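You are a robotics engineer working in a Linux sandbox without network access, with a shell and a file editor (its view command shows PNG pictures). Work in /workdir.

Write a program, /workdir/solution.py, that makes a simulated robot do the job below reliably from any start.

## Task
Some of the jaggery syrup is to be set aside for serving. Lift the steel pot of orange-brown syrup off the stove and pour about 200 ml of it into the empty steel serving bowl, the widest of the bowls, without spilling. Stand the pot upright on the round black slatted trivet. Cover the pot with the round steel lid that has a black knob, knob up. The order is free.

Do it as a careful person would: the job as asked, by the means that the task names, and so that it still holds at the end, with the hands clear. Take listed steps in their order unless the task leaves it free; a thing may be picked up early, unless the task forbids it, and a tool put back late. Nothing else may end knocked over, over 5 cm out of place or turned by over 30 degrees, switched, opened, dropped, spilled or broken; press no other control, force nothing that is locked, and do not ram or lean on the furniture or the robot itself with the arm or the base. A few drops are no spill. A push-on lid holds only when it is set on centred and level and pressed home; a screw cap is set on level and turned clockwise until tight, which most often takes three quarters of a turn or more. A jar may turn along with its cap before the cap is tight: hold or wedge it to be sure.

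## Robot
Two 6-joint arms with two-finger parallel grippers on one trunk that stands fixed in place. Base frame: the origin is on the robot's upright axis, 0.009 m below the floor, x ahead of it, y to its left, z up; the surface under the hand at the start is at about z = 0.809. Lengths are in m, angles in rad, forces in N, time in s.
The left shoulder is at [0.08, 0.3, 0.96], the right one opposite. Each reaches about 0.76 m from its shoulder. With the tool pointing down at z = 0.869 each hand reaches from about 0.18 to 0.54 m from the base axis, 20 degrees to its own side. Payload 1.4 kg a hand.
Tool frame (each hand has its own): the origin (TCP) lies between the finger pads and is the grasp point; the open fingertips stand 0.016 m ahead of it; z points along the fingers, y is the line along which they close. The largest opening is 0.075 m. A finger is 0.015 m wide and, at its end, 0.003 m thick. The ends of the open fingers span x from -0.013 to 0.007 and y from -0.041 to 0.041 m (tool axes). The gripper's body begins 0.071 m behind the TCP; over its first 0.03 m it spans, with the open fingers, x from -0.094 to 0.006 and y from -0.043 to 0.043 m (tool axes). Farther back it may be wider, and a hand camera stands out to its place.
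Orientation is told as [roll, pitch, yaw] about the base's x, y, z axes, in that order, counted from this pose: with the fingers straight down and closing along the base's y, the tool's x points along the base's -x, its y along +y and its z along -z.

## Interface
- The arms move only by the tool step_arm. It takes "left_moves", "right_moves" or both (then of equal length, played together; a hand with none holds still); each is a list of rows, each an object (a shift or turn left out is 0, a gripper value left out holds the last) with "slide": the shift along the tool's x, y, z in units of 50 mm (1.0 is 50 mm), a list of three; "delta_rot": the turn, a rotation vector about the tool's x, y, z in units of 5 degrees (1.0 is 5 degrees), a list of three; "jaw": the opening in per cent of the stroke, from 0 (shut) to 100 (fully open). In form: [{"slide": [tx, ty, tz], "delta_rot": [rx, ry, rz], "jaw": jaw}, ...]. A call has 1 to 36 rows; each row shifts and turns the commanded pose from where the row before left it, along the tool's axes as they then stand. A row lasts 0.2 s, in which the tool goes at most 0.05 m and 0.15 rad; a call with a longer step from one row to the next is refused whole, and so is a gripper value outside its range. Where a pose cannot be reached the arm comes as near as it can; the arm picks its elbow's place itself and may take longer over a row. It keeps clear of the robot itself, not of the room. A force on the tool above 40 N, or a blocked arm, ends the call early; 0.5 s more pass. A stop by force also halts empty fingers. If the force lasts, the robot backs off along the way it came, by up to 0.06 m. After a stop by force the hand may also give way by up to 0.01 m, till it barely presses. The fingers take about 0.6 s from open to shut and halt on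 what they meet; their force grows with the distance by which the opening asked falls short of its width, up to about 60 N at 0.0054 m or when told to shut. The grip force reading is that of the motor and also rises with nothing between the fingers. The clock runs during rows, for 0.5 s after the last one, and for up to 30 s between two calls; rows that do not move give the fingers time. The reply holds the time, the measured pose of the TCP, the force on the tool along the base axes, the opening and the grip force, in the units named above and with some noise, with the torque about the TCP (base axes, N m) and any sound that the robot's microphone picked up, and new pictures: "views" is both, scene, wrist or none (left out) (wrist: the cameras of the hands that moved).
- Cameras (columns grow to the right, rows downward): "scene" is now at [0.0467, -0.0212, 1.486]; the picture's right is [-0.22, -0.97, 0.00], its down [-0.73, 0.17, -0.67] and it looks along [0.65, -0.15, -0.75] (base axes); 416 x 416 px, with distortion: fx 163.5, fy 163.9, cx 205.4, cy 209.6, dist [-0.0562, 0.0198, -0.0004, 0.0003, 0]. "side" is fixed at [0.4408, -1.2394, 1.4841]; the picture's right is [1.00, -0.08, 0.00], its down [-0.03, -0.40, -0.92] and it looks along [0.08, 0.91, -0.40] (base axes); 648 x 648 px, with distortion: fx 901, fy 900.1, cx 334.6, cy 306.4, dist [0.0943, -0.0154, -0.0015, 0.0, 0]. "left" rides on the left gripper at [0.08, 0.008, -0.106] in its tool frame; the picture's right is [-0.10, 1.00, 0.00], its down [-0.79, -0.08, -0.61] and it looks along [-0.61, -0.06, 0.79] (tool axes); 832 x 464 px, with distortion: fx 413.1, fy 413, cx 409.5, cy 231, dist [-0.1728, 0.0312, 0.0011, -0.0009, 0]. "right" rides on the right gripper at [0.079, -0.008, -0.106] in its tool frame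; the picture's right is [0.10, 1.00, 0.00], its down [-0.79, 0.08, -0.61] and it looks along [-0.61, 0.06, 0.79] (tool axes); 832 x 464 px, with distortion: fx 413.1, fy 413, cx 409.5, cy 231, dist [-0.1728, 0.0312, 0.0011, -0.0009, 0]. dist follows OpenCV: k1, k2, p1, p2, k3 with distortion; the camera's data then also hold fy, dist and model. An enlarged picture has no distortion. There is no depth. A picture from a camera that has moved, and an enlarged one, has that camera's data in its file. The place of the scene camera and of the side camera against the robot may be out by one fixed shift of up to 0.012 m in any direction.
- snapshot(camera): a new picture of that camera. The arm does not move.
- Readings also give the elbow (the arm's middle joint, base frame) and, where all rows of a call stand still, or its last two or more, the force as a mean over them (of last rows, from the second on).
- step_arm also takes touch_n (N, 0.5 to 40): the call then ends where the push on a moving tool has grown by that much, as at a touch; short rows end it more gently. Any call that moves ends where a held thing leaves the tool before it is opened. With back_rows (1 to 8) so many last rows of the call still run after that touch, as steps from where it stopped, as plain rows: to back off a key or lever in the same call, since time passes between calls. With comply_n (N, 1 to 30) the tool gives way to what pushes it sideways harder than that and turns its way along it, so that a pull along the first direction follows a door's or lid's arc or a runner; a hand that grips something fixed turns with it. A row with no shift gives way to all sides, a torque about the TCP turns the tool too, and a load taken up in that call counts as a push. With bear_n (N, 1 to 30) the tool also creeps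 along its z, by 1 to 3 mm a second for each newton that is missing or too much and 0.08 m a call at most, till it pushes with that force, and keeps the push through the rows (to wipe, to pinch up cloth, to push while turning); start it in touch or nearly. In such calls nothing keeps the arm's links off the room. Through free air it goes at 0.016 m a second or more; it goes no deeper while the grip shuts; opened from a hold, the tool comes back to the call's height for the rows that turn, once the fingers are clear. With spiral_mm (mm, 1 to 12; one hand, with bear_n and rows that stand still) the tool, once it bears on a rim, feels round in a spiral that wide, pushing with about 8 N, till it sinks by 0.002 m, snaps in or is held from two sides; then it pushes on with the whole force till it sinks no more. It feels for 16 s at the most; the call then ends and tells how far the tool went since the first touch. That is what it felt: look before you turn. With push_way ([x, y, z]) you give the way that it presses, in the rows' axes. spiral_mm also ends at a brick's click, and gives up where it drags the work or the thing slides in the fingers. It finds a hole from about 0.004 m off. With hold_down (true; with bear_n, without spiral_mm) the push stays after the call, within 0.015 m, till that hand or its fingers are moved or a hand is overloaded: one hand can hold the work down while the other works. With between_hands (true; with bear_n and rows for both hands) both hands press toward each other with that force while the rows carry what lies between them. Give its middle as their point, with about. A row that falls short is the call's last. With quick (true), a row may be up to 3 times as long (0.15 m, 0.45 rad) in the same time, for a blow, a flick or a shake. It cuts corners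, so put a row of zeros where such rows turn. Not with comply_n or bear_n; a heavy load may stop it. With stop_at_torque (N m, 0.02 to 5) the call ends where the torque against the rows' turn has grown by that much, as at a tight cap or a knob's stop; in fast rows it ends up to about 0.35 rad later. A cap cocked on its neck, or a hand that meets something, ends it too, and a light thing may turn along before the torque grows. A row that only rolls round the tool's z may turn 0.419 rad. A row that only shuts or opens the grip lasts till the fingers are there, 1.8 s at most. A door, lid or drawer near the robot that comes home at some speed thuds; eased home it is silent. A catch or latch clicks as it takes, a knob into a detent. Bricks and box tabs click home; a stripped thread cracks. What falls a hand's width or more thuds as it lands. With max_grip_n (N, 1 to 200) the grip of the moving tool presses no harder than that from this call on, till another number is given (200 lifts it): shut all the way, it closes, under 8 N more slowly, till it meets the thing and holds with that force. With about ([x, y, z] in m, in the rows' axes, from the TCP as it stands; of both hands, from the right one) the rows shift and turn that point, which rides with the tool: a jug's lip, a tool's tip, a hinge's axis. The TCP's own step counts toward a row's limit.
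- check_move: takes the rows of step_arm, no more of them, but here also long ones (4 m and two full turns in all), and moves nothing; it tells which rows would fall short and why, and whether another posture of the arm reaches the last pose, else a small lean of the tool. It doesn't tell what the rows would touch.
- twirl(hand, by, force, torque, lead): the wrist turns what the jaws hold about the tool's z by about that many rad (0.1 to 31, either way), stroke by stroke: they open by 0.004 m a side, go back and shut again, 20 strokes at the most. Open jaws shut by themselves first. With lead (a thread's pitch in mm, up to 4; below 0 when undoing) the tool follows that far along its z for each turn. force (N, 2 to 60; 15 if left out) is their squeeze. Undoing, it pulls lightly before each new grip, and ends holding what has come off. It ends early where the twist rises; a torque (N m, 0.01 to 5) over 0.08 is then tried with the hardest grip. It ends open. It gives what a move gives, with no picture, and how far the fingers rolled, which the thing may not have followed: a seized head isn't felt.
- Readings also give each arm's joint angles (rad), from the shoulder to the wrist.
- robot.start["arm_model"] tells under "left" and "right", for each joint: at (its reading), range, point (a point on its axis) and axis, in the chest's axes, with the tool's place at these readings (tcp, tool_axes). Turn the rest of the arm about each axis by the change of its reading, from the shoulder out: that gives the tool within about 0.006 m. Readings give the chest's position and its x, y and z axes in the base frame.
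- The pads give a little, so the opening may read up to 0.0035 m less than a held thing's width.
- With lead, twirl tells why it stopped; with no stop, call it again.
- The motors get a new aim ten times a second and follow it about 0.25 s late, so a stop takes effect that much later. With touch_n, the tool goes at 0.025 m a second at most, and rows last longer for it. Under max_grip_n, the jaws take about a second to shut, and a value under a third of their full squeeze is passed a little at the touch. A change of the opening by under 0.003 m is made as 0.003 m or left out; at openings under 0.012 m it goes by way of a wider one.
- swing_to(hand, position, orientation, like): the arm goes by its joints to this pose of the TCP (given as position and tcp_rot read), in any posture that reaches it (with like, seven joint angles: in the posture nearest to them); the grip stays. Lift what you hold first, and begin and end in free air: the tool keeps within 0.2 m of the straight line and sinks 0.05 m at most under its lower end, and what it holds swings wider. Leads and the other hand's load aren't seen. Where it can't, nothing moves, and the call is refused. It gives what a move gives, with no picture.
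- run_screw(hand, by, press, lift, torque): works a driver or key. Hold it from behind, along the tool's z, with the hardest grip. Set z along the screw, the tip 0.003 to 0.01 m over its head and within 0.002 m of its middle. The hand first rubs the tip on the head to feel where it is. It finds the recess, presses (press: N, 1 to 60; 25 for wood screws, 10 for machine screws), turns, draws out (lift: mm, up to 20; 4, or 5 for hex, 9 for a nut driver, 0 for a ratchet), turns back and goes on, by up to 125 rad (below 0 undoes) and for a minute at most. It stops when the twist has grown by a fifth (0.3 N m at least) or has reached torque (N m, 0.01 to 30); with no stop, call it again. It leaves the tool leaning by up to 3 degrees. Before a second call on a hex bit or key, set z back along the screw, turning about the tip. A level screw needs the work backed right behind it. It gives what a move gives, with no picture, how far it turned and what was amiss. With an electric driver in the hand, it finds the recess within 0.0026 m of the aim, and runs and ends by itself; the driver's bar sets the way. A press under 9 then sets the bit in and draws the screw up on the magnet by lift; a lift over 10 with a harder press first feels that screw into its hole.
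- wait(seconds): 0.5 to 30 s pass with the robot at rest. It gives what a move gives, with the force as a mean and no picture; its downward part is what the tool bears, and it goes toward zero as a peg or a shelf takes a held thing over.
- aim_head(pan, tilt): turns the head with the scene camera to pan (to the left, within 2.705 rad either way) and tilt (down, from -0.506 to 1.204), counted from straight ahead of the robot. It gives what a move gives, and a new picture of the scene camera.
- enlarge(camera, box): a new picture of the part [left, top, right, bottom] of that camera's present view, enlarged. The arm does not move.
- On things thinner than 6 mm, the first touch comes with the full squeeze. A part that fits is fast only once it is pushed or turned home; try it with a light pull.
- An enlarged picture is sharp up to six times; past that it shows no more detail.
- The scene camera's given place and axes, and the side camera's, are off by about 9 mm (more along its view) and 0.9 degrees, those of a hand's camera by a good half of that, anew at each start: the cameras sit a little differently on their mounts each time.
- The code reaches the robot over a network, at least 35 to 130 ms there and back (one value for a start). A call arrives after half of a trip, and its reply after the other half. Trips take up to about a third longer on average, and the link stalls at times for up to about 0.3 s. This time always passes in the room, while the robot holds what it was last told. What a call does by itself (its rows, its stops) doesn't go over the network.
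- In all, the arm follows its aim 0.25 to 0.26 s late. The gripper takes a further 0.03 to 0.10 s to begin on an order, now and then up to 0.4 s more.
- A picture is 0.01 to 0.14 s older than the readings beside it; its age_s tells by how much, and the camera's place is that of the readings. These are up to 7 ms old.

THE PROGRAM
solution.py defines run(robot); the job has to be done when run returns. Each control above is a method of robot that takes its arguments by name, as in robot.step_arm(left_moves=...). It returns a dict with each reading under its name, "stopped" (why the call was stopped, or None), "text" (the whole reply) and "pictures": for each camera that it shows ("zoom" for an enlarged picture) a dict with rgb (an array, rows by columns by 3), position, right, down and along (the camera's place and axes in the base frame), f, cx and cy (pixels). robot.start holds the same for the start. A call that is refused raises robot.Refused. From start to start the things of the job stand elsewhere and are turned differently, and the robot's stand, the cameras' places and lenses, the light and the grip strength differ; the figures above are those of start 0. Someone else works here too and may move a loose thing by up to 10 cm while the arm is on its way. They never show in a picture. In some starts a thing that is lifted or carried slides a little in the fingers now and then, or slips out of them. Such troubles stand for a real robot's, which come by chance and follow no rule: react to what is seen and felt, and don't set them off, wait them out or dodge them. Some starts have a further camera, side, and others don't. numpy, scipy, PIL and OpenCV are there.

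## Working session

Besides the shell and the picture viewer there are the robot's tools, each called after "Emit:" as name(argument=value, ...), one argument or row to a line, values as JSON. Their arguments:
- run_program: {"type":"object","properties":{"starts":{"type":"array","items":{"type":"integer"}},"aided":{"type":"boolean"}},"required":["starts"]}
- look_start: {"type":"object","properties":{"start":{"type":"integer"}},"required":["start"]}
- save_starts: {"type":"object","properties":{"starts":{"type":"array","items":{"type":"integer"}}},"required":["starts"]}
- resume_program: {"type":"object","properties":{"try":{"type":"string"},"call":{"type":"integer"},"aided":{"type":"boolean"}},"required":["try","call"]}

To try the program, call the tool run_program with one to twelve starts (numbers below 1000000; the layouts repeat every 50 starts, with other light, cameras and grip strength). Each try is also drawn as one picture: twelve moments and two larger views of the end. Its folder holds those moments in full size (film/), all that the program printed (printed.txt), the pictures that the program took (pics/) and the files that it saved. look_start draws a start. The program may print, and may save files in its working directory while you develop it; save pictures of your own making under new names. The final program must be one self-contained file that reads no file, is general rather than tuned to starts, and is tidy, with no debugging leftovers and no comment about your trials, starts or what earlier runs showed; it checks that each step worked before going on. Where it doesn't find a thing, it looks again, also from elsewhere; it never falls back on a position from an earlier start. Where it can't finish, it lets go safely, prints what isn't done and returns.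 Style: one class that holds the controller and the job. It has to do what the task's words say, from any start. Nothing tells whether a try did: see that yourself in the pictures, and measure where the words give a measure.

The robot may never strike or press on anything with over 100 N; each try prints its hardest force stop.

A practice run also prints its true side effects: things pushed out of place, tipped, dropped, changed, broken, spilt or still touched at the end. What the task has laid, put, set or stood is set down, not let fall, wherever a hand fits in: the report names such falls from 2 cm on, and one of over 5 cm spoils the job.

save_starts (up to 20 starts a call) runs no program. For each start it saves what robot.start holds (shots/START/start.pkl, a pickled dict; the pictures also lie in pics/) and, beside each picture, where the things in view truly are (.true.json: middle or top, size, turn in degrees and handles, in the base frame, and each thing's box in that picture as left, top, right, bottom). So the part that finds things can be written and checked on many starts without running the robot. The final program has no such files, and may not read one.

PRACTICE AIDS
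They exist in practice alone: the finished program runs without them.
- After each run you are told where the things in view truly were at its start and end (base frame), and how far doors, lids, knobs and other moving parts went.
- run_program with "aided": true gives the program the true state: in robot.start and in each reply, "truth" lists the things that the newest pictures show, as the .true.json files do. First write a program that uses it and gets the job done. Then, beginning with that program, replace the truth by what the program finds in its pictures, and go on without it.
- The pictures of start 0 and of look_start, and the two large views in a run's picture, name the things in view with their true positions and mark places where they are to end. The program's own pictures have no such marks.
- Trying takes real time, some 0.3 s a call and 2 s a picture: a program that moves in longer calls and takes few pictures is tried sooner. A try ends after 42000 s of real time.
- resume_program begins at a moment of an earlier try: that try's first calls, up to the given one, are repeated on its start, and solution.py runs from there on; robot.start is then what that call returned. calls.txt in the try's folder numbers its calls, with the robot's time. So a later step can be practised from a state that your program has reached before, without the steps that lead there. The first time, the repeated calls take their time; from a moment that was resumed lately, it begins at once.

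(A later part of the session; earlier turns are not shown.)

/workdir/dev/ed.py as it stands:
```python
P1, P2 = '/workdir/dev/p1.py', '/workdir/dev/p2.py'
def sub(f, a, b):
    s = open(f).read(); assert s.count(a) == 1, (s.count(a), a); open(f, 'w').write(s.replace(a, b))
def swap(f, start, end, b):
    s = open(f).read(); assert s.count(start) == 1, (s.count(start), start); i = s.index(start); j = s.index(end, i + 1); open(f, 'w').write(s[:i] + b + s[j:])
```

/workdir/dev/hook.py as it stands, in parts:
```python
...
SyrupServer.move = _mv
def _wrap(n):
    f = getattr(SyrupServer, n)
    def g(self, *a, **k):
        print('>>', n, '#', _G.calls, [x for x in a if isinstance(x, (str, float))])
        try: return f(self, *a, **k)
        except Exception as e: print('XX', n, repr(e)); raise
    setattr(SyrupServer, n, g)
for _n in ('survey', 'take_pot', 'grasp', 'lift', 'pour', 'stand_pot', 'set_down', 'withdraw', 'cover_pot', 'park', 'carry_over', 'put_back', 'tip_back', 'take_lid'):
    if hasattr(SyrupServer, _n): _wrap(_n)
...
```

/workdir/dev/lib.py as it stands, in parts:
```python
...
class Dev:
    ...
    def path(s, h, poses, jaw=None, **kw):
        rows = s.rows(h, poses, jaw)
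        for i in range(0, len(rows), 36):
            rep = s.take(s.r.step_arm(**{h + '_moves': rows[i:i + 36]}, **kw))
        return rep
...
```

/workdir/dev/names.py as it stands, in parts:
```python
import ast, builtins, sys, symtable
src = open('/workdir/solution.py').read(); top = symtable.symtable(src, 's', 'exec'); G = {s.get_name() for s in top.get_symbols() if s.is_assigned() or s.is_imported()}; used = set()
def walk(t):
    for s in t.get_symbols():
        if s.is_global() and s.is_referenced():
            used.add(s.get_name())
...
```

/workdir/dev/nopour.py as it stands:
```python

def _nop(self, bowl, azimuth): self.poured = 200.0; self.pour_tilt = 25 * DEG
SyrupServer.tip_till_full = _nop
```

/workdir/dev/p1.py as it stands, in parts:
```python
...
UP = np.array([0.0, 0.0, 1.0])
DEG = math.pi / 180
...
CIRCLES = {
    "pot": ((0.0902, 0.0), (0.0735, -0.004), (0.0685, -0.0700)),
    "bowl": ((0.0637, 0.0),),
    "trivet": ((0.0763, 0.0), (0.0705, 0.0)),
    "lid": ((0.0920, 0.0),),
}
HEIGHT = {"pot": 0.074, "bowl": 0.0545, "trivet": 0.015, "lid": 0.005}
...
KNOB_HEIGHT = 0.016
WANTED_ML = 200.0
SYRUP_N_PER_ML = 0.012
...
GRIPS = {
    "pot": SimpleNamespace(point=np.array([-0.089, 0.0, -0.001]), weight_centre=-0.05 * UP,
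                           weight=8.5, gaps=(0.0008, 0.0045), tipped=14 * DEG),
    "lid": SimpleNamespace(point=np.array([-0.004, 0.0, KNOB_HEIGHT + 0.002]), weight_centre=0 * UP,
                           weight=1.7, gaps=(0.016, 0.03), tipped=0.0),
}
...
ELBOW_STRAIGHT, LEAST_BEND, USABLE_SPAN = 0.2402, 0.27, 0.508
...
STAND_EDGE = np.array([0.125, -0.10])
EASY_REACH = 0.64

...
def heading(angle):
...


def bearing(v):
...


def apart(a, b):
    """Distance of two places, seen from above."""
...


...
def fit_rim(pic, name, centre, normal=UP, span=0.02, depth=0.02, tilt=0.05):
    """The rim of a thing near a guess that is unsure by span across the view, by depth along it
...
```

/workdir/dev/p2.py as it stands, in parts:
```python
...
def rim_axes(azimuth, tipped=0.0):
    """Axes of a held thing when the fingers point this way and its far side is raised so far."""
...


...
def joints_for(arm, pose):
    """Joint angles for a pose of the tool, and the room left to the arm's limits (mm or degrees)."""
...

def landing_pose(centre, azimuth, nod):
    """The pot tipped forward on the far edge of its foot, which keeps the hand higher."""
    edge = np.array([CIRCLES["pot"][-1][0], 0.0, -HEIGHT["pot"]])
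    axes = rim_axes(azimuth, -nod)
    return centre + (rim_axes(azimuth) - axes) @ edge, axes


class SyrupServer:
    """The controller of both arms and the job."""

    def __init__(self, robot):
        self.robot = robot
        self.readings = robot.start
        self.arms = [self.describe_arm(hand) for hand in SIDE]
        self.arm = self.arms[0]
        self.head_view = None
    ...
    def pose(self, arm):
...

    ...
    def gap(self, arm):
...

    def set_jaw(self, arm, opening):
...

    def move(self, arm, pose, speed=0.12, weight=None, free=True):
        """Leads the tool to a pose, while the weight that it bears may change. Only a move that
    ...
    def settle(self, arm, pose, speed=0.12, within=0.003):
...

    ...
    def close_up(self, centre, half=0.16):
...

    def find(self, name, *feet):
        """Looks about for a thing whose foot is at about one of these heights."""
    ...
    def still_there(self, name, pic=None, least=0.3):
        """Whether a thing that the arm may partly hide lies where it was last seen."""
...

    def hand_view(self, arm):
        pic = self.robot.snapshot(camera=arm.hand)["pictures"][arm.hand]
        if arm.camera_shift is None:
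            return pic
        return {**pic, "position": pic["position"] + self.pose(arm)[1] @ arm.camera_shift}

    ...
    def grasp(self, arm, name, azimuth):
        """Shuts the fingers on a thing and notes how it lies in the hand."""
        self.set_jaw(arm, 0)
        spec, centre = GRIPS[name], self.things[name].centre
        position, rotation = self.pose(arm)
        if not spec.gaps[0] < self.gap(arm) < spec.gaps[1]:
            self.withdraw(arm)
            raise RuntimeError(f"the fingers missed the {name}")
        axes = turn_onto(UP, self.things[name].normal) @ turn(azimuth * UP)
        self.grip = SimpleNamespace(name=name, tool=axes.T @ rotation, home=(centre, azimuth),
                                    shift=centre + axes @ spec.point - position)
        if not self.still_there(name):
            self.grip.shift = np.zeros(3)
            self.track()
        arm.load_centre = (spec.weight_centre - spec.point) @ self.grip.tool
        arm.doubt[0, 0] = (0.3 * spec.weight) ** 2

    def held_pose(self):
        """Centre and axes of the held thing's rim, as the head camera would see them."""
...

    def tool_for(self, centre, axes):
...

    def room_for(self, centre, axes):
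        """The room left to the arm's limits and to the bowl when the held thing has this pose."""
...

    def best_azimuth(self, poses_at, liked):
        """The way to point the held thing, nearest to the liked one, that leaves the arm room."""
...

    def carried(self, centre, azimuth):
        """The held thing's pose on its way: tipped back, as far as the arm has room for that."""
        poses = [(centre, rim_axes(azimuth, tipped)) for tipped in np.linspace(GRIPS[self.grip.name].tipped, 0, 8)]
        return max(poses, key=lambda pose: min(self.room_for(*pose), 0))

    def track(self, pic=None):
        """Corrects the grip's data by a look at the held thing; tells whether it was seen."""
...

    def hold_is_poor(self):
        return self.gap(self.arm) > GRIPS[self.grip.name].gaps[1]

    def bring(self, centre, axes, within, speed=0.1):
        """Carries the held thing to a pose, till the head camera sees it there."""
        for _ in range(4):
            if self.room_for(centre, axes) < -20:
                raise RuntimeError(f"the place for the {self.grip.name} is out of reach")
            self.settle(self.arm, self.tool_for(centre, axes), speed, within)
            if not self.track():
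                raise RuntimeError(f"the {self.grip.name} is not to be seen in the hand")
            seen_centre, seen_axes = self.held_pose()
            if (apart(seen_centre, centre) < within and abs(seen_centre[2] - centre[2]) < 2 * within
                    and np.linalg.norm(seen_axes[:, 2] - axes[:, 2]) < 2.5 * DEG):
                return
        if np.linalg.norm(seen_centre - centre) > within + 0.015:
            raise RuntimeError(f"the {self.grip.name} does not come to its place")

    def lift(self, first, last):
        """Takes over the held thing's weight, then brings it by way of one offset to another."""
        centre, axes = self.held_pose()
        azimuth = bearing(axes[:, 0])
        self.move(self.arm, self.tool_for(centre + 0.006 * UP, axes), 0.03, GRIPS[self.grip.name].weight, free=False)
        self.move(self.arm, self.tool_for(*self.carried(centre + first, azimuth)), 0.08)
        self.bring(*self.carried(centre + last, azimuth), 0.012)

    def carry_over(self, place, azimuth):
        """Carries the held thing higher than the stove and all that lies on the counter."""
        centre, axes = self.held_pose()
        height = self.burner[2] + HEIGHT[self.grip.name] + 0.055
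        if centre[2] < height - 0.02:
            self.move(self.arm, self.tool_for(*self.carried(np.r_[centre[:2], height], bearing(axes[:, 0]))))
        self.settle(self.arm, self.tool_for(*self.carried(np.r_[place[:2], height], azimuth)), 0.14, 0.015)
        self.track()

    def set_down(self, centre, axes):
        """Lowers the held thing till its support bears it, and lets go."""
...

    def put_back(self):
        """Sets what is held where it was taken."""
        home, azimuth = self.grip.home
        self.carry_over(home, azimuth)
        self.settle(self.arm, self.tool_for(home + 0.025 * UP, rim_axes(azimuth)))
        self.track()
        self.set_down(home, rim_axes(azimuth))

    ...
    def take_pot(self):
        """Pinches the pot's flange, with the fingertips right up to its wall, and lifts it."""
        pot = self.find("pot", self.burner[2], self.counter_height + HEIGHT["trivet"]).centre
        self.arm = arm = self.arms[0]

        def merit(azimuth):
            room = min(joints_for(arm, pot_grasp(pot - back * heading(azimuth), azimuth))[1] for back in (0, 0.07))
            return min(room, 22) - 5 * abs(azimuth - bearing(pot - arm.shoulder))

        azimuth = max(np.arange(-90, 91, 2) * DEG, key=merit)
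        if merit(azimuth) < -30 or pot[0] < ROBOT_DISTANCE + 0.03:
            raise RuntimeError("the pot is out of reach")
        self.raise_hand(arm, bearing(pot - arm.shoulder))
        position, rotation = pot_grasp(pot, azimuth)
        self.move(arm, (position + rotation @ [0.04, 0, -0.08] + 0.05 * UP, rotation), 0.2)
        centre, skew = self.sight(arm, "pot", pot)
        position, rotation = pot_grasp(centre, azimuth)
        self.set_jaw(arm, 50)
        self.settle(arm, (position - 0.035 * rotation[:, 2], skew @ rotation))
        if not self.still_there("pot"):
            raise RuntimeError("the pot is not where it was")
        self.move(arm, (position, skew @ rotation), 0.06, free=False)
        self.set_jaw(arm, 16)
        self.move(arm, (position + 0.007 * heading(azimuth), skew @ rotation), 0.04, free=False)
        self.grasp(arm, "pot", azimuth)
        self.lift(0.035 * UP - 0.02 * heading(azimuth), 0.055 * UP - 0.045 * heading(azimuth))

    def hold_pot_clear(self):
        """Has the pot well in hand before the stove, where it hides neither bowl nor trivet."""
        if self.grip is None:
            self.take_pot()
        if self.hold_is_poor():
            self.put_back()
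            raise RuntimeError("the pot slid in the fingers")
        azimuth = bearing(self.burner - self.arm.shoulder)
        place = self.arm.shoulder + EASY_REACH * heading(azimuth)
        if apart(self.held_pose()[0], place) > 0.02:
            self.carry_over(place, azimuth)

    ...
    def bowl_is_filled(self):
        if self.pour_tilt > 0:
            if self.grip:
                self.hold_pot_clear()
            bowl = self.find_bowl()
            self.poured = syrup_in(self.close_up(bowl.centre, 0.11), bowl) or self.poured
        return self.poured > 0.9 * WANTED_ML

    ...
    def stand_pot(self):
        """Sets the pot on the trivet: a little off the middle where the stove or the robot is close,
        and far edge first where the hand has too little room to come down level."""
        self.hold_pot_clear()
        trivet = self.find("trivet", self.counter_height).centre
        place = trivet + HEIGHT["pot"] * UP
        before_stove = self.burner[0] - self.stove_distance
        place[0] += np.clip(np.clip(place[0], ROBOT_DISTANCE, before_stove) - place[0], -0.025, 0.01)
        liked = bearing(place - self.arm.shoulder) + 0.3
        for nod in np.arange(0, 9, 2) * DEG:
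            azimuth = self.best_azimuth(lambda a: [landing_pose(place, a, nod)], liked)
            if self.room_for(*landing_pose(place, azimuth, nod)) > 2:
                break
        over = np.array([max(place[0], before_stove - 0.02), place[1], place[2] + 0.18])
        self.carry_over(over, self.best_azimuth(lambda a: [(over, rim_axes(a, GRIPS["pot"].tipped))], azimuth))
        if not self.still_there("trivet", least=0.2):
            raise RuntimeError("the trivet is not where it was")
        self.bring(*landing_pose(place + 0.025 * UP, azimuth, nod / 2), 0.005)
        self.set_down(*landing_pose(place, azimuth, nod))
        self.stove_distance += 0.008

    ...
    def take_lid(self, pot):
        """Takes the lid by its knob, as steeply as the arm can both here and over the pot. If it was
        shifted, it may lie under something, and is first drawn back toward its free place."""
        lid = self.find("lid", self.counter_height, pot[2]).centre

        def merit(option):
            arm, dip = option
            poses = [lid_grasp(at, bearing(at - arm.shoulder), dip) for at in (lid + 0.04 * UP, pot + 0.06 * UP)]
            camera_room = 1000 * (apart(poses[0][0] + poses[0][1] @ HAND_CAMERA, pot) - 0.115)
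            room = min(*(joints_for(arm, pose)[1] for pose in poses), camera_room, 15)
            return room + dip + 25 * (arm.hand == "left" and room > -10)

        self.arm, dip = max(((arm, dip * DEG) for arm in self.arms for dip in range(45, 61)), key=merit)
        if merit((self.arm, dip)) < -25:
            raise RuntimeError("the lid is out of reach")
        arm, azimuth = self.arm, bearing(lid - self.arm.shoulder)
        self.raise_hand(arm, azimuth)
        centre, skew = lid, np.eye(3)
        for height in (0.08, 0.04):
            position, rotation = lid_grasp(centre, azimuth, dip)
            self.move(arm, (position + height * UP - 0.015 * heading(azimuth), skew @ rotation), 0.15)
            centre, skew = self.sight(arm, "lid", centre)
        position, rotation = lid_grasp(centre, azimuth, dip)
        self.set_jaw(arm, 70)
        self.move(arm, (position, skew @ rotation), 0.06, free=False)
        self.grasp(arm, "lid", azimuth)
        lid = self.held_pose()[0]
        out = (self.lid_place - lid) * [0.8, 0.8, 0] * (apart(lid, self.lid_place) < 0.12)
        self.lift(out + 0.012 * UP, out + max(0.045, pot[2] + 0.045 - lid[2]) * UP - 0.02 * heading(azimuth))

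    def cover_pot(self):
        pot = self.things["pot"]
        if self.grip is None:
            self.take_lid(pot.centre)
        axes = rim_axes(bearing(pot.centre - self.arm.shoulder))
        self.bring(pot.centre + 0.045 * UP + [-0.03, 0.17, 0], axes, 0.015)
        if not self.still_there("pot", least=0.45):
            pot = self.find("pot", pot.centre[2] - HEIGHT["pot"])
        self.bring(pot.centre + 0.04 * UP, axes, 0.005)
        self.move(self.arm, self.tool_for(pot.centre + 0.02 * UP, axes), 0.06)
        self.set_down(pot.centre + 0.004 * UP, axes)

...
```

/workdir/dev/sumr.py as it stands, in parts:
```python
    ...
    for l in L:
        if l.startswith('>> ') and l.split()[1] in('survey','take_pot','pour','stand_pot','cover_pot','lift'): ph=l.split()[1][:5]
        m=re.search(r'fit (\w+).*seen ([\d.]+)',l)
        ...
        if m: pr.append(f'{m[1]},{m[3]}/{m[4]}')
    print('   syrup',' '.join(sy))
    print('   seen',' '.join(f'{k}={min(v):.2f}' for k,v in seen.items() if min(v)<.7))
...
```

```bash
cd /workdir; awk '/>> take_pot/{f=1} f' runs/026_start68/log.txt | sed -n 8,30p | cut -c1-185; awk '/>> cover_pot/{f=1} f' runs/026_start68/log.txt | sed -n 3,24p | cut -c1-150
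```

```text
    #25 mv l t36.9 to [0.707 -0.031 1.029] room 24 err [0 0 -1] dq [0.1 0.2 0.1 -0.4 0.3 -0.1] s [1 1 -1 1 1 1] W 0.0 F [-7.1, 4.0, -0.5] gap 0.0381
  #26 fit pot [0.8235 -0.1016 1.004] d [0 0 0] n [0.3 -0] lean 0.3 seen 0.74 TRUE [0.811, -0.107, 0.977] tilt 0 yaw -85.0 [0.94, 1.014]
    #27 mv l t39.7 to [0.735 -0.051 1.023] room 1 err [-1 -0 3] dq [0.1 -0.3 0.1 0.2 0.2 -0.2] s [1 1 -1 1 1 1] W 0.0 F [-14.8, 9.8, -0.1] gap 0.0381
    #29 mv l t43.1 to [0.74 -0.055 1.023] room -6 err [-3 -0 5] dq [0.1 -2.2 3.4 -1.3 -0 -0.1] s [1 1 -1 1 1 0] W 0.0 F [-1.9, 1.1, 0.2] gap 0.0121
>> grasp # 29 ['pot', np.float64(-0.6283185307179586)]
  #31 fit pot [0.8277 -0.103 1.004] d [4 -1 0] n [0.3 -0] lean 0.3 seen 0.58 TRUE [0.813, -0.108, 0.978] tilt 1 yaw -86.0 [0.939, 1.016]
>> lift # 31 []
    #32 mv l t46.6 to [0.738 -0.056 1.038] room -5 err [-1 -1 1] dq [0.2 -1.3 4.5 -5.4 0.5 -0.6] s [1 1 -1 1 1 0] W 8.5 F [-12.0, 6.9, -10.6] gap 0.0026
    #33 mv l t49.4 to [0.724 -0.046 1.045] room 19 err [-0 -0 -4] dq [-0.1 0.3 0.2 -0.3 -0.4 -0.4] s [-1 -1 1 -1 -1 1] W 8.2 F [21.1, -11.6, -11.7] gap 0.0029
    #34 mv l t51.3 to [0.704 -0.031 1.065] room 25 err [2 -2 -3] dq [0.1 0.8 -1 0.4 -0.1 -0.1] s [-1 -1 1 -1 0 1] W 8.3 F [11.1, -6.6, -9.7] gap 0.0029
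  #35 fit pot [0.7917 -0.0915 1.048] d [3 -14 -8] n [-8.2 6.7] lean 10.6 seen 0.89 TRUE [0.785, -0.101, 1.022] tilt 11 yaw -87.0 [0.962, 1.082]
    #36 mv l t53.3 to [0.701 -0.018 1.068] room 25 err [1 -0 -4] dq [-0 0.3 -0.1 0.3 -0.1 0] s [-1 -1 1 -1 -1 1] W 8.4 F [0.1, -1.2, -9.8] gap 0.0029
  #37 fit pot [0.7895 -0.0756 1.0549] d [1 -0 1] n [-10.8 8.1] lean 13.5 seen 0.87 TRUE [0.783, -0.086, 1.03] tilt 14 yaw -87.0 [0.963, 1.096]
>> carry_over # 37 [-0.4841983096897101]
    #38 mv l t56.3 to [0.533 0.049 1.067] room 1 err [1 0 -0] dq [-0.1 0 -0.2 0.3 0 0.2] s [1 -1 1 -1 1 -1] W 8.1 F [9.6, -4.0, -13.0] gap 0.0029
  #39 fit pot [0.6295 0.0083 1.0647] d [2 5 7] n [-13.1 5.7] lean 14.4 seen 0.92 TRUE [0.624, -0.002, 1.038] tilt 14 yaw -79.0 [0.971, 1.105]
  #40 fit bowl [0.482 -0.3812 0.8413] d [0 0 -0] n [0 -0] lean 0.0 seen 0.98 TRUE [0.474, -0.392, 0.822] tilt 0 yaw 70.0 [0.795, 0.85]
>> carry_over # 40 [np.float64(-1.1029439313739555)]
    #41 mv l t60.7 to [0.362 -0.374 1.061] room 19 err [-3 -3 -8] dq [0.3 0.4 -0.4 1.7 0 -0] s [1 1 -1 1 1 1] W 8.7 F [-1.6, 5.8, -9.4] gap 0.0029
  #42 fit pot [0.4077 -0.4529 1.0338] d [-9 3 -14] n [-5.8 9.8] lean 11.4 seen 0.95 TRUE [0.401, -0.469, 1.007] tilt 12 yaw -115.0 [0.945, 1.068]
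    #43 mv l t63.4 to [0.371 -0.377 0.996] room 15 err [1 1 3] dq [-0.1 -0.4 0.3 -0.2 -0.3 0] s [-1 1 -1 -1 -1 1] W 8.6 F [-4.8, 11.1, -5.0] gap 0.0029
  #44 fit pot [0.4184 -0.4513 0.9854] d [-2 -0 1] n [-6.1 12.6] lean 14.1 seen 0.95 TRUE [0.412, -0.47, 0.958] tilt 14 yaw -115.0 [0.891, 1.025]
    #45 mv l t67.0 to [0.37 -0.377 0.988] room 20 err [1 0 1] dq [0 0.1 -0.2 -0.1 0.3 0.4] s [1 -1 1 1 1 1] W 8.6 F [3.7, -11.5, -12.3] gap 0.0029
  #144 fit lid [0.4441 0.1552 0.7922] d [-2 -5 0] n [-0.1 -0.1] lean 0.2 seen 1.00 TRUE [0.428, 0.147, 0.808] tilt 0 yaw -89.0 [0.795, 0.822]
    #146 mv r t176.1 to [0.37 0.067 1.15] room 56 err [-1 1 0] dq [0.1 0.2 -0.5 0.4 -0.1 0.3] s [1 1 -1 -1 0 1] W 0.0 F [-4.2, -5.1, -6.1] gap 0.075
  cam offset [0.0037 -0.0044 -0.0016]
    #148 mv r t179.8 to [0.432 0.141 0.89] room 20 err [-1 -1 2] dq [0 -0.6 0.7 -0.2 0.1 -0.2] s [0 1 -1 1 0 -1] W 0.0 F [-3.3, -3.0, -0.9] gap 0.075
  #149 fit lid [0.4357 0.1387 0.8017] d [-8 -17 10] n [-0.1 2.2] lean 2.2 seen 0.57 TRUE [0.428, 0.147, 0.808] tilt 0 yaw -89.0 [0.795, 0.822]
    #150 mv r t181.7 to [0.423 0.128 0.86] room 37 err [-0 3 -3] dq [0.1 0.4 -0.2 -0.4 -0.3 0.1] s [1 -1 1 -1 1 -1] W 0.0 F [-0.6, -1.9, 0.3] gap 0.07
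  #151 fit lid [0.4333 0.1418 0.8017] d [-2 -0 -0] n [-0.1 2.2] lean 2.2 seen 0.75 TRUE [0.428, 0.147, 0.808] tilt 0 yaw -89.0 [0.795, 0.822]
    #153 mv r t185.7 to [0.431 0.141 0.82] room 32 err [2 -2 1] dq [-0.2 -0 -0.1 0.2 0.3 -0.2] s [1 1 -1 -1 1 1] W 0.0 F [-4.6, -5.6, 0.3] gap 0.053
>> grasp # 153 ['lid', 0.8697371062484743]
  #155 fit lid [0.447 0.1538 0.7922] d [3 -1 0] n [-0.1 -0.1] lean 0.2 seen 0.66 TRUE [0.431, 0.146, 0.808] tilt 0 yaw -89.0 [0.795, 0.822]
>> lift # 155 []
    #156 mv r t189.2 to [0.433 0.141 0.827] room 31 err [2 -1 2] dq [0 0.2 -0.8 0.7 0.5 -0.1] s [1 -1 -1 1 1 1] W 1.7 F [5.9, 6.2, -2.5] gap 0.0244
    #157 mv r t190.6 to [0.433 0.14 0.833] room 29 err [1 -1 -3] dq [-0 0.3 -0 -0 0.3 -0.1] s [1 -1 -1 1 -1 1] W 1.8 F [0.4, 0.2, -3.8] gap 0.0244
    #158 mv r t193.4 to [0.42 0.125 0.95] room 10 err [1 -1 1] dq [-0.2 -0.3 0.4 -0.3 -0.2 -0.1] s [1 -1 -1 1 -1 1] W 1.8 F [-4.0, -4.7, -5.5] gap 0.0
  #159 fit lid [0.4342 0.1383 0.922] d [2 -1 0] n [-0.3 -0.2] lean 0.4 seen 0.68 TRUE [0.418, 0.13, 0.938] tilt 0 yaw -89.0 [0.925, 0.952]
    #160 mv r t197.4 to [0.47 -0.029 0.95] room 37 err [3 1 2] dq [0.1 -0.1 -0 -0.7 0.3 -0.2] s [-1 -1 1 -1 1 1] W 1.3 F [5.0, 5.0, 0.2] gap 0.0244
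  #161 fit lid [0.4858 -0.0137 0.9239] d [-1 3 1] n [-0.5 -1] lean 1.1 seen 0.80 TRUE [0.471, -0.022, 0.941] tilt 1 yaw -124.0 [0.925, 0.956]
  #162 fit pot [0.5138 -0.1877 0.8757] d [-0 -0 0] n [0 -0] lean 0.0 seen 0.41 TRUE [0.502, -0.196, 0.847] tilt 0 yaw -78.0 [0.81, 0.885]
  #164 fit pot [0.8569 0.3753 0.8697] d [3 -7 -6] n [-0 -1.2] lean 1.2 seen 0.23 TRUE [0.502, -0.196, 0.847] tilt 0 yaw -78.0 [0.81, 0.885]
  #165 fit pot [0.8001 0.4662 0.8718] d [-6 6 -4] n [0.5 -0.3] lean 0.6 seen 0.20 TRUE [0.502, -0.196, 0.847] tilt 0 yaw -78.0 [0.81, 0.885]
  #166 fit pot [0.5133 -0.1874 0.8766] d [-5 7 1] n [-0 -0] lean 0.0 seen 0.41 TRUE [0.502, -0.196, 0.847] tilt 0 yaw -78.0 [0.81, 0.885]
  #168 fit pot [0.8555 0.379 0.869] d [1 -9 -7] n [0.7 -2] lean 2.1 seen 0.19 TRUE [0.502, -0.196, 0.847] tilt 0 yaw -78.0 [0.81, 0.885]
```

```bash
cd /workdir/dev; cp p1.py p1_v3.py; cp p2.py p2_v3.py; cat > /tmp/e.py <<'E'
import sys; sys.path.insert(0,'/workdir/dev')
from ed import *
sub(P1,'tipped=14 * DEG','tipped=18 * DEG'); sub(P1,'EASY_REACH = 0.64','EASY_REACH = 0.69')
swap(P2,'def landing_pose','class SyrupServer','''def standing_pose(centre, azimuth, tipped):
    """The pot tipped back, or below zero forward, on the edge of its foot."""
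    edge = np.array([-math.copysign(CIRCLES["pot"][-1][0], tipped), 0.0, -HEIGHT["pot"]])
    axes = rim_axes(azimuth, tipped)
    return centre + (rim_axes(azimuth) - axes) @ edge, axes


''')
sub(P2,'.tipped, 0, 8)]','.tipped, 0, 10)]')
sub(P2,'''        self.grip = SimpleNamespace(name=name, tool=axes.T @ rotation, home=(centre, azimuth),
                                    shift=centre + axes @ spec.point - position)''','''        self.grip = SimpleNamespace(name=name, tool=axes.T @ rotation, first_tool=axes.T @ rotation,
                                    shift=centre + axes @ spec.point - position, home=(centre, azimuth))''')
sub(P2,'''    def hold_is_poor(self):
        return self.gap(self.arm) > GRIPS[self.grip.name].gaps[1]
''','''    def droop(self):
        """How far the held thing has tipped forward against the hand since it was grasped."""
        return math.asin(self.grip.tool[2, 2]) - math.asin(self.grip.first_tool[2, 2])

    def hold_is_poor(self):
        return self.gap(self.arm) > GRIPS[self.grip.name].gaps[1] or self.droop() > 11 * DEG
''')
sub(P2,'''            seen_centre, seen_axes = self.held_pose()
            if (apart(seen_centre, centre) < within and abs(seen_centre[2] - centre[2]) < 2 * within
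                    and np.linalg.norm(seen_axes[:, 2] - axes[:, 2]) < 2.5 * DEG):
                return
''','''            seen_centre, seen_axes = self.held_pose()
            there = (apart(seen_centre, centre) < within and abs(seen_centre[2] - centre[2]) < 2 * within
                     and np.linalg.norm(seen_axes[:, 2] - axes[:, 2]) < 2.5 * DEG)
            if there or (self.grip.name == "pot" and self.hold_is_poor()):
                return
''')
sub(P2,'''till the head camera sees it there."""''','''till the head camera sees it there. A pot that has
        slid in the fingers is left as it hangs."""''')
swap(P2,'    def lift(self','    def carry_over','''    def take_weight(self):
        centre, axes = self.held_pose()
        self.move(self.arm, self.tool_for(centre + 0.006 * UP, axes), 0.03, GRIPS[self.grip.name].weight, free=False)

''')
sub(P2,'HEIGHT[self.grip.name] + 0.055','HEIGHT[self.grip.name] + 0.06')
sub(P2,'''        self.settle(self.arm, self.tool_for(home + 0.025 * UP, rim_axes(azimuth)))
        self.track()
        self.set_down(home, rim_axes(azimuth))''','''        centre, axes = standing_pose(home, azimuth, -self.droop() if self.grip.name == "pot" else 0.0)
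        self.settle(self.arm, self.tool_for(centre + 0.02 * UP, axes))
        self.track()
        self.set_down(centre, axes)''')
sub(P2,'''and lifts it."""
        pot = self.find("pot", self.burner[2], self.c''','''and lifts it tipped
        back. A pot at the very end of the arm's reach is first drawn a little nearer."""
        pot = self.find("pot", self.burner[2], self.c''')
sub(P2,'''        self.set_jaw(arm, 16)
''','''        if joints_for(arm, (position, skew @ rotation))[0][2] < ELBOW_STRAIGHT + 0.5:
            self.set_jaw(arm, 0)
            position = position - 0.022 * heading(azimuth)
            self.move(arm, (self.pose(arm)[0] - 0.022 * heading(azimuth), skew @ rotation), 0.04, free=False)
        self.set_jaw(arm, 16)
''')
sub(P2,'''        self.lift(0.035 * UP - 0.02 * heading(azimuth), 0.055 * UP - 0.045 * heading(azimuth))
''','''        pot = self.held_pose()[0]
        self.take_weight()
        self.bring(*self.carried(standing_pose(pot + 0.015 * UP, azimuth, GRIPS["pot"].tipped)[0], azimuth), 0.012, 0.08)
''')
sub(P2,'''        if self.hold_is_poor():
            self.put_back()
            raise RuntimeError("the pot slid in the fingers")
        azimuth = bearing(self.burner''','''        if self.hold_is_poor() and self.poured < ENOUGH_ML:
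            self.put_back()
            raise RuntimeError("the pot slid in the fingers")
        azimuth = bearing(self.burner''')
sub(P1,'WANTED_ML = 200.0','WANTED_ML, ENOUGH_ML = 200.0, 180.0')
sub(P2,'self.poured > 0.9 * WANTED_ML','self.poured > ENOUGH_ML')
sub(P2,'''Has the pot well in hand before the stove,''','''Has the pot well in hand before its burner,''')
swap(P2,'''        for nod in np.arange(0, 9, 2) * DEG:''','''        self.stove_distance += 0.008''','''        for tipped in np.arange(0, -9, -2) * DEG:
            azimuth = self.best_azimuth(lambda a: [standing_pose(place, a, tipped)], liked)
            if self.room_for(*standing_pose(place, azimuth, tipped)) > 2:
                break
        over = np.array([max(place[0], before_stove - 0.02), place[1], place[2] + 0.18])
        self.carry_over(over, self.best_azimuth(lambda a: [(over, rim_axes(a, GRIPS["pot"].tipped))], azimuth))
        if self.seen_elsewhere("trivet"):
            raise RuntimeError("the trivet is not where it was")
        self.move(self.arm, self.tool_for(*self.carried(place + 0.075 * UP, azimuth)))
        self.bring(*standing_pose(place + 0.022 * UP, azimuth, tipped / 2), 0.005)
        self.set_down(*standing_pose(place, azimuth, min(tipped, math.asin(self.held_pose()[1][2, 0]))))
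''')
sub(P2,'''    def hand_view(self, arm):''','''    def seen_elsewhere(self, name):
        """Whether a thing that the hand may hide altogether shows at a new place."""
        centre = self.things[name].centre
        pic = self.close_up(centre, 0.2)
        if self.still_there(name, pic, 0.2):
            return False
        rim = fit_rim(pic, name, centre, span=0.11, depth=0, tilt=0)
        return rim.seen > 0.35 and apart(rim.centre, centre) > 0.012

    def hand_view(self, arm):''')
sub(P2,'''        self.lift(out + 0.012 * UP, out + max(0.045, pot[2] + 0.045 - lid[2]) * UP - 0.02 * heading(azimuth))
''','''        self.take_weight()
        self.move(arm, self.tool_for(free + 0.012 * UP, rim_axes(azimuth)), 0.08)
        self.bring(np.r_[free[:2], max(lid[2], pot[2]) + 0.045] - 0.02 * heading(azimuth), rim_axes(azimuth), 0.012)
''')
sub(P2,'out = (self.lid_place - lid) * [0.8','free = lid + (self.lid_place - lid) * [0.8')
sub(P2,'[-0.03, 0.17, 0]','[-0.03, -0.17 * self.arm.side, 0]')
H='/workdir/dev/hook.py'
sub(H,'def _wrap(n):','''_track = SyrupServer.track
def _tr(self, pic=None):
    ok = _track(self, pic); print(f'  DROOP {self.grip.name} {self.droop() / DEG:.0f} gap {self.gap(self.arm)} force', self.readings[self.arm.hand + '_grip_force']); return ok
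SyrupServer.track = _tr
def _wrap(n):''')
sub(H,"'grasp', 'lift',","'grasp', 'take_weight',")
sub('/workdir/dev/sumr.py',"'cover_pot','lift')","'cover_pot','take_weight')")
sub('/workdir/dev/sumr.py',"ph=l.split()[1][:5]","ph=l.split()[1][:6]")
sub('/workdir/dev/sumr.py',"""m=re.search(r'PROBE \\w+ \\[(\\S+) (\\S+) (\\S+)\\].*gap 0.00(\\d+)',l)
        if m: pr.append(f'{m[1]},{m[3]}/{m[4]}')""","""m=re.search(r'DROOP pot (\\S+) gap 0.00(\\d+)',l)
        if m: pr.append(f'{m[1]}/{m[2]}')""")
sub('/workdir/dev/sumr.py',"print('   syrup',' '.join(sy))","print('   syrup',' '.join(sy[-3:]),'| droop',' '.join(pr))")
E
python3 /tmp/e.py; sh mk.sh nopour.py; python3 names.py
```

```text
unused {'run'}
missing attrs set() unused attrs {'run', '__getattr__', '__init__'}
```

Emit:
run_program(
  starts=[53,68,7,8,9],
  aided=true,
)

```text
start 53: the program ran to its end; ended at 75 s after 56 calls; force stops 0; side effects: spilled 396 ml or g; serving bowl was pushed out of place; syrup pot was dropped, not set down; something was spilt; picture: runs/027_start53/film.png
truly, at the start (base frame, m): steel pot middle [0.763, 0.018, 0.988], turned -88.0 degrees; steel serving bowl middle [0.417, -0.213, 0.834], turned 150.0 degrees; trivet middle [0.403, -0.019, 0.814], turned 170.0 degrees; steel pot lid middle [0.368, 0.26, 0.82], turned -152.0 degrees; wire strainer middle [0.597, 0.376, 0.831], turned -85.0 degrees; right burner knob middle [0.625, -0.376, 0.861], turned to 0.0 degrees (shut 0.0, open 170.0); rear burner knob middle [0.62, -0.211, 0.861], turned to 0.0 degrees (shut 0.0, open 170.0); pot tongs middle [0.7, 0.283, 0.812], turned -80.0 degrees; tongs arm middle [0.72, 0.272, 0.814], turned to 9.0 degrees (shut 0.0, open 32.0); left burner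 knob middle [0.615, -0.046, 0.861], turned to 0.0 degrees (shut 0.0, open 170.0); pan support middle [0.776, -0.432, 0.931], turned -88.0 degrees; small steel bowl middle [0.74, 0.523, 0.826], turned -88.0 degrees; small steel bowl middle [0.798, 0.404, 0.826], turned -88.0 degrees; pressure cooker middle [0.753, -0.491, 1.009], turned -110.0 degrees
truly, at the end (base frame, m): steel pot middle [0.383, -0.255, 0.843], turned -95.0 degrees; steel serving bowl middle [0.334, -0.119, 0.834], turned 138.0 degrees; trivet middle [0.403, -0.012, 0.814], turned 169.0 degrees; steel pot lid middle [0.368, 0.26, 0.82], turned -152.0 degrees
truly, parts that move: right burner knob turns from 0 (shut) to 170 (open) degrees: 0 at the start, 0 to 0 on the way, 0 at the end; rear burner knob turns from 0 (shut) to 170 (open) degrees: 0 at the start, 0 to 0 on the way, 0 at the end; tongs arm turns from 0 (shut) to 32 (open) degrees: 9 at the start, 9 to 9 on the way, 9 at the end; left burner knob turns from 0 (shut) to 170 (open) degrees: 0 at the start, 0 to 0 on the way, 0 at the end
XX pour RuntimeError('the pot is out of reach')
XX take_pot RuntimeError('the pot is out of reach')
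XX pour RuntimeError('the pot is out of reach')
XX take_pot RuntimeError('the pot is out of reach')
XX pour RuntimeError('the pot is out of reach')
XX take_pot RuntimeError('the pot is out of reach')
XX pour RuntimeError('the pot is out of reach')
Not done, as the pot is out of reach: pour the syrup, stand the pot on the trivet, cover the pot.

start 68: the program ran to its end; ended at 173 s after 109 calls; force stops 0; side effects: none; picture: runs/027_start68/film.png
truly, at the start (base frame, m): steel pot middle [0.811, -0.107, 0.977], turned -85.0 degrees; steel serving bowl middle [0.474, -0.392, 0.822], turned 70.0 degrees; trivet middle [0.5, -0.192, 0.803], turned 97.0 degrees; steel pot lid middle [0.428, 0.147, 0.808], turned -89.0 degrees; wire strainer middle [0.626, 0.242, 0.819], turned -82.0 degrees; rear burner knob middle [0.681, -0.343, 0.85], turned to 0.0 degrees (shut 0.0, open 170.0); left burner knob middle [0.667, -0.179, 0.85], turned to 0.0 degrees (shut 0.0, open 170.0); right burner knob middle [0.694, -0.508, 0.85], turned to 0.0 degrees (shut 0.0, open 170.0); pot tongs middle [0.735, 0.155, 0.8], turned -77.0 degrees; small steel bowl middle [0.761, 0.396, 0.814], turned -85.0 degrees; tongs arm middle [0.754, 0.145, 0.802], turned to 9.0 degrees (shut 0.0, open 32.0); steel plate middle [0.652, 0.618, 0.805], turned -85.0 degrees; small steel bowl middle [0.825, 0.281, 0.814], turned -85.0 degrees
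truly, at the end (base frame, m): steel pot middle [0.5, -0.193, 0.847], turned -76.0 degrees; steel serving bowl middle [0.474, -0.392, 0.822], turned 70.0 degrees; trivet middle [0.5, -0.192, 0.803], turned 97.0 degrees; steel pot lid middle [0.502, -0.192, 0.894], turned -124.0 degrees
truly, parts that move: rear burner knob turns from 0 (shut) to 170 (open) degrees: 0 at the start, 0 to 0 on the way, 0 at the end; left burner knob turns from 0 (shut) to 170 (open) degrees: 0 at the start, 0 to 0 on the way, 0 at the end; right burner knob turns from 0 (shut) to 170 (open) degrees: 0 at the start, 0 to 0 on the way, 0 at the end; tongs arm turns from 0 (shut) to 32 (open) degrees: 9 at the start, 9 to 9 on the way, 9 at the end; left vessel cupboard door turns from 0 (shut) to 108 (open) degrees: 0 at the start, 0 to 0 on the way, 0 at the end
Done: about 200 ml are in the bowl, and the covered pot stands on the trivet.

start 7: the program ran to its end; ended at 195 s after 121 calls; force stops 0; side effects: none; picture: runs/027_start7/film.png
truly, at the start (base frame, m): steel pot middle [0.749, 0.021, 0.975], turned -86.0 degrees; steel serving bowl middle [0.506, -0.223, 0.82], turned 76.0 degrees; trivet middle [0.491, 0.004, 0.8], turned -86.0 degrees; steel pot lid middle [0.348, 0.174, 0.806], turned -175.0 degrees; wire strainer middle [0.569, 0.372, 0.817], turned -83.0 degrees; rear burner knob middle [0.616, -0.213, 0.848], turned to 0.0 degrees (shut 0.0, open 170.0); right burner knob middle [0.627, -0.378, 0.848], turned to 0.0 degrees (shut 0.0, open 170.0); pot tongs middle [0.676, 0.284, 0.798], turned -78.0 degrees; tongs arm middle [0.696, 0.273, 0.8], turned to 9.0 degrees (shut 0.0, open 32.0); left burner knob middle [0.604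, -0.049, 0.848], turned to 0.0 degrees (shut 0.0, open 170.0); small steel bowl middle [0.706, 0.524, 0.812], turned -86.0 degrees; small steel bowl middle [0.769, 0.408, 0.812], turned -86.0 degrees; pan support middle [0.78, -0.428, 0.917], turned -86.0 degrees; pressure cooker middle [0.76, -0.488, 0.996], turned -108.0 degrees; burner head middle [0.749, 0.021, 0.91], turned -86.0 degrees; pan support middle [0.751, 0.019, 0.917], turned -86.0 degrees
truly, at the end (base frame, m): steel pot middle [0.504, 0.001, 0.845], turned -67.0 degrees; steel serving bowl middle [0.506, -0.223, 0.82], turned 76.0 degrees; trivet middle [0.491, 0.004, 0.8], turned -86.0 degrees; steel pot lid middle [0.505, 0.0, 0.891], turned 166.0 degrees
truly, parts that move: rear burner knob turns from 0 (shut) to 170 (open) degrees: 0 at the start, 0 to 0 on the way, 0 at the end; right burner knob turns from 0 (shut) to 170 (open) degrees: 0 at the start, 0 to 0 on the way, 0 at the end; tongs arm turns from 0 (shut) to 32 (open) degrees: 9 at the start, 9 to 9 on the way, 9 at the end; left burner knob turns from 0 (shut) to 170 (open) degrees: 0 at the start, 0 to 0 on the way, 0 at the end; left vessel cupboard door turns from 0 (shut) to 108 (open) degrees: 0 at the start, 0 to 0 on the way, 0 at the end
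XX grasp RuntimeError('the fingers missed the lid')
XX take_lid RuntimeError('the fingers missed the lid')
XX cover_pot RuntimeError('the fingers missed the lid')
XX park Refused('it found no way there; nothing moved')
Done: about 200 ml are in the bowl, and the covered pot stands on the trivet.

start 8: the program ran to its end; ended at 273 s after 165 calls; force stops 0; side effects: spilled 92 ml or g; serving bowl was pushed out of place; something was spilt; picture: runs/027_start8/film.png
truly, at the start (base frame, m): steel pot middle [0.748, -0.098, 0.986], turned -91.0 degrees; steel serving bowl middle [0.418, -0.386, 0.831], turned 110.0 degrees; trivet middle [0.459, -0.092, 0.812], turned 62.0 degrees; steel pot lid middle [0.389, 0.189, 0.817], turned -22.0 degrees; rear burner knob middle [0.596, -0.32, 0.859], turned to 0.0 degrees (shut 0.0, open 170.0); wire strainer middle [0.597, 0.267, 0.828], turned -88.0 degrees; left burner knob middle [0.598, -0.155, 0.859], turned to 0.0 degrees (shut 0.0, open 170.0); right burner knob middle [0.593, -0.485, 0.859], turned to 0.0 degrees (shut 0.0, open 170.0); pot tongs middle [0.697, 0.17, 0.809], turned -83.0 degrees; tongs arm middle [0.716, 0.158, 0.811], turned to 9.0 degrees (shut 0.0, open 32.0); small steel bowl middle [0.747, 0.408, 0.823], turned -91.0 degrees; burner head middle [0.748, -0.098, 0.922], turned -91.0 degrees; pan support middle [0.75, -0.1, 0.928], turned -91.0 degrees; small steel bowl middle [0.8, 0.287, 0.823], turned -91.0 degrees; pan support middle [0.742, -0.548, 0.928], turned -91.0 degrees; steel plate middle [0.66, 0.639, 0.814], turned -91.0 degrees
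truly, at the end (base frame, m): steel pot middle [0.46, -0.094, 0.856], turned -67.0 degrees; steel serving bowl middle [0.313, -0.437, 0.831], turned 114.0 degrees; trivet middle [0.459, -0.092, 0.812], turned 62.0 degrees; steel pot lid middle [0.458, -0.094, 0.903], turned -49.0 degrees
truly, parts that move: rear burner knob turns from 0 (shut) to 170 (open) degrees: 0 at the start, 0 to 0.1 on the way, 0 at the end; left burner knob turns from 0 (shut) to 170 (open) degrees: 0 at the start, 0 to 0 on the way, 0 at the end; right burner knob turns from 0 (shut) to 170 (open) degrees: 0 at the start, 0 to 0 on the way, 0 at the end; tongs arm turns from 0 (shut) to 32 (open) degrees: 9 at the start, 9 to 9 on the way, 9 at the end; left vessel cupboard door turns from 0 (shut) to 108 (open) degrees: 0 at the start, 0 to 0 on the way, 0 at the end
XX carry_over RuntimeError('the load left the fingers')
   !! 111 step_arm stopped in row 7 (left hand): the held thing left the tool; the commanded pose is now the measured one []
XX take_lid RuntimeError('the load left the fingers')
XX cover_pot RuntimeError('the load left the fingers')
   !! 130 step_arm stopped in row 8 (left hand): the held thing left the tool; the commanded pose is now the measured one []
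XX take_lid RuntimeError('the load left the fingers')
XX cover_pot RuntimeError('the load left the fingers')
Done: about 200 ml are in the bowl, and the covered pot stands on the trivet.

start 9: the program ran to its end; ended at 162 s after 104 calls; force stops 0; side effects: none; picture: runs/027_start9/film.png
truly, at the start (base frame, m): steel pot middle [0.769, -0.045, 0.984], turned -96.0 degrees; steel serving bowl middle [0.44, -0.184, 0.829], turned 102.0 degrees; trivet middle [0.421, 0.014, 0.81], turned 180.0 degrees; steel pot lid middle [0.436, 0.307, 0.815], turned -166.0 degrees; rear burner knob middle [0.597, -0.254, 0.857], turned to 0.0 degrees (shut 0.0, open 170.0); wire strainer middle [0.651, 0.331, 0.826], turned -93.0 degrees; left burner knob middle [0.614, -0.09, 0.857], turned to 0.0 degrees (shut 0.0, open 170.0); pot tongs middle [0.741, 0.226, 0.807], turned -88.0 degrees; pan support middle [0.723, -0.493, 0.926], turned -96.0 degrees; burner head middle [0.723, -0.493, 0.919], turned -96.0 degrees; tongs arm middle [0.759, 0.212, 0.809], turned to 9.0 degrees (shut 0.0, open 32.0); pressure cooker middle [0.693, -0.549, 1.005], turned -118.0 degrees
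truly, at the end (base frame, m): steel pot middle [0.423, 0.01, 0.854], turned -79.0 degrees; steel serving bowl middle [0.44, -0.184, 0.829], turned 102.0 degrees; trivet middle [0.421, 0.014, 0.81], turned 180.0 degrees; steel pot lid middle [0.421, 0.01, 0.901], turned 153.0 degrees
truly, parts that move: rear burner knob turns from 0 (shut) to 170 (open) degrees: 0 at the start, 0 to 0 on the way, 0 at the end; left burner knob turns from 0 (shut) to 170 (open) degrees: 0 at the start, 0 to 0 on the way, 0 at the end; tongs arm turns from 0 (shut) to 32 (open) degrees: 9 at the start, 9 to 9 on the way, 9 at the end; right burner knob turns from 0 (shut) to 170 (open) degrees: 0 at the start, 0 to 0 on the way, 0 at the end; left vessel cupboard door turns from 0 (shut) to 108 (open) degrees: 0 at the start, 0 to 0 on the way, 0 at the end
Done: about 200 ml are in the bowl, and the covered pot stands on the trivet.
```

```bash
cd /workdir; python3 dev/sumr.py runs/027_*
```

```text
== 027_start53 | ['Not done, as the pot i']
   syrup  | droop 6/34 6/34 6/33
   seen take_p:pot=0.54
   BAD 13    !! 39 step_arm stopped in row 22 (left hand): the held thing left the tool; the command
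== 027_start68 | ['Done: about 200 ml are']
   syrup 23:Non | droop 1/26 4/29 4/29 4/29 4/31 5/31 5/31 2/31 3/31 3/31
   seen survey:trivet=0.13 take_p:pot=0.54 stand_:trivet=0.12 cover_:lid=0.58
== 027_start7 | ['Done: about 200 ml are']
   syrup 23:Non | droop 4/29 4/29 4/29 3/31 3/31 4/31 2/31 14/51
   seen take_p:pot=0.65 stand_:trivet=0.28 stand_:pot=0.41 cover_:lid=0.56
   BAD 4 XX grasp RuntimeError('the fingers missed the lid')
== 027_start8 | ['Done: about 200 ml are']
   syrup 23:Non | droop 6/32 6/32 6/32 6/35 6/35 2/3 3/3 3/3 2/3
   seen take_p:pot=0.68 take_w:bowl=0.12 take_w:trivet=0.38 cover_:lid=0.63
   BAD 8    !! 47 step_arm stopped in row 8 (left hand): the held thing left the tool; the commande
== 027_start9 | ['Done: about 200 ml are']
   syrup 23:Non | droop 4/29 4/29 4/29 3/29 3/29 4/29 3/29 3/29 3/29
   seen take_p:pot=0.35 stand_:trivet=0.28 cover_:lid=0.66
```

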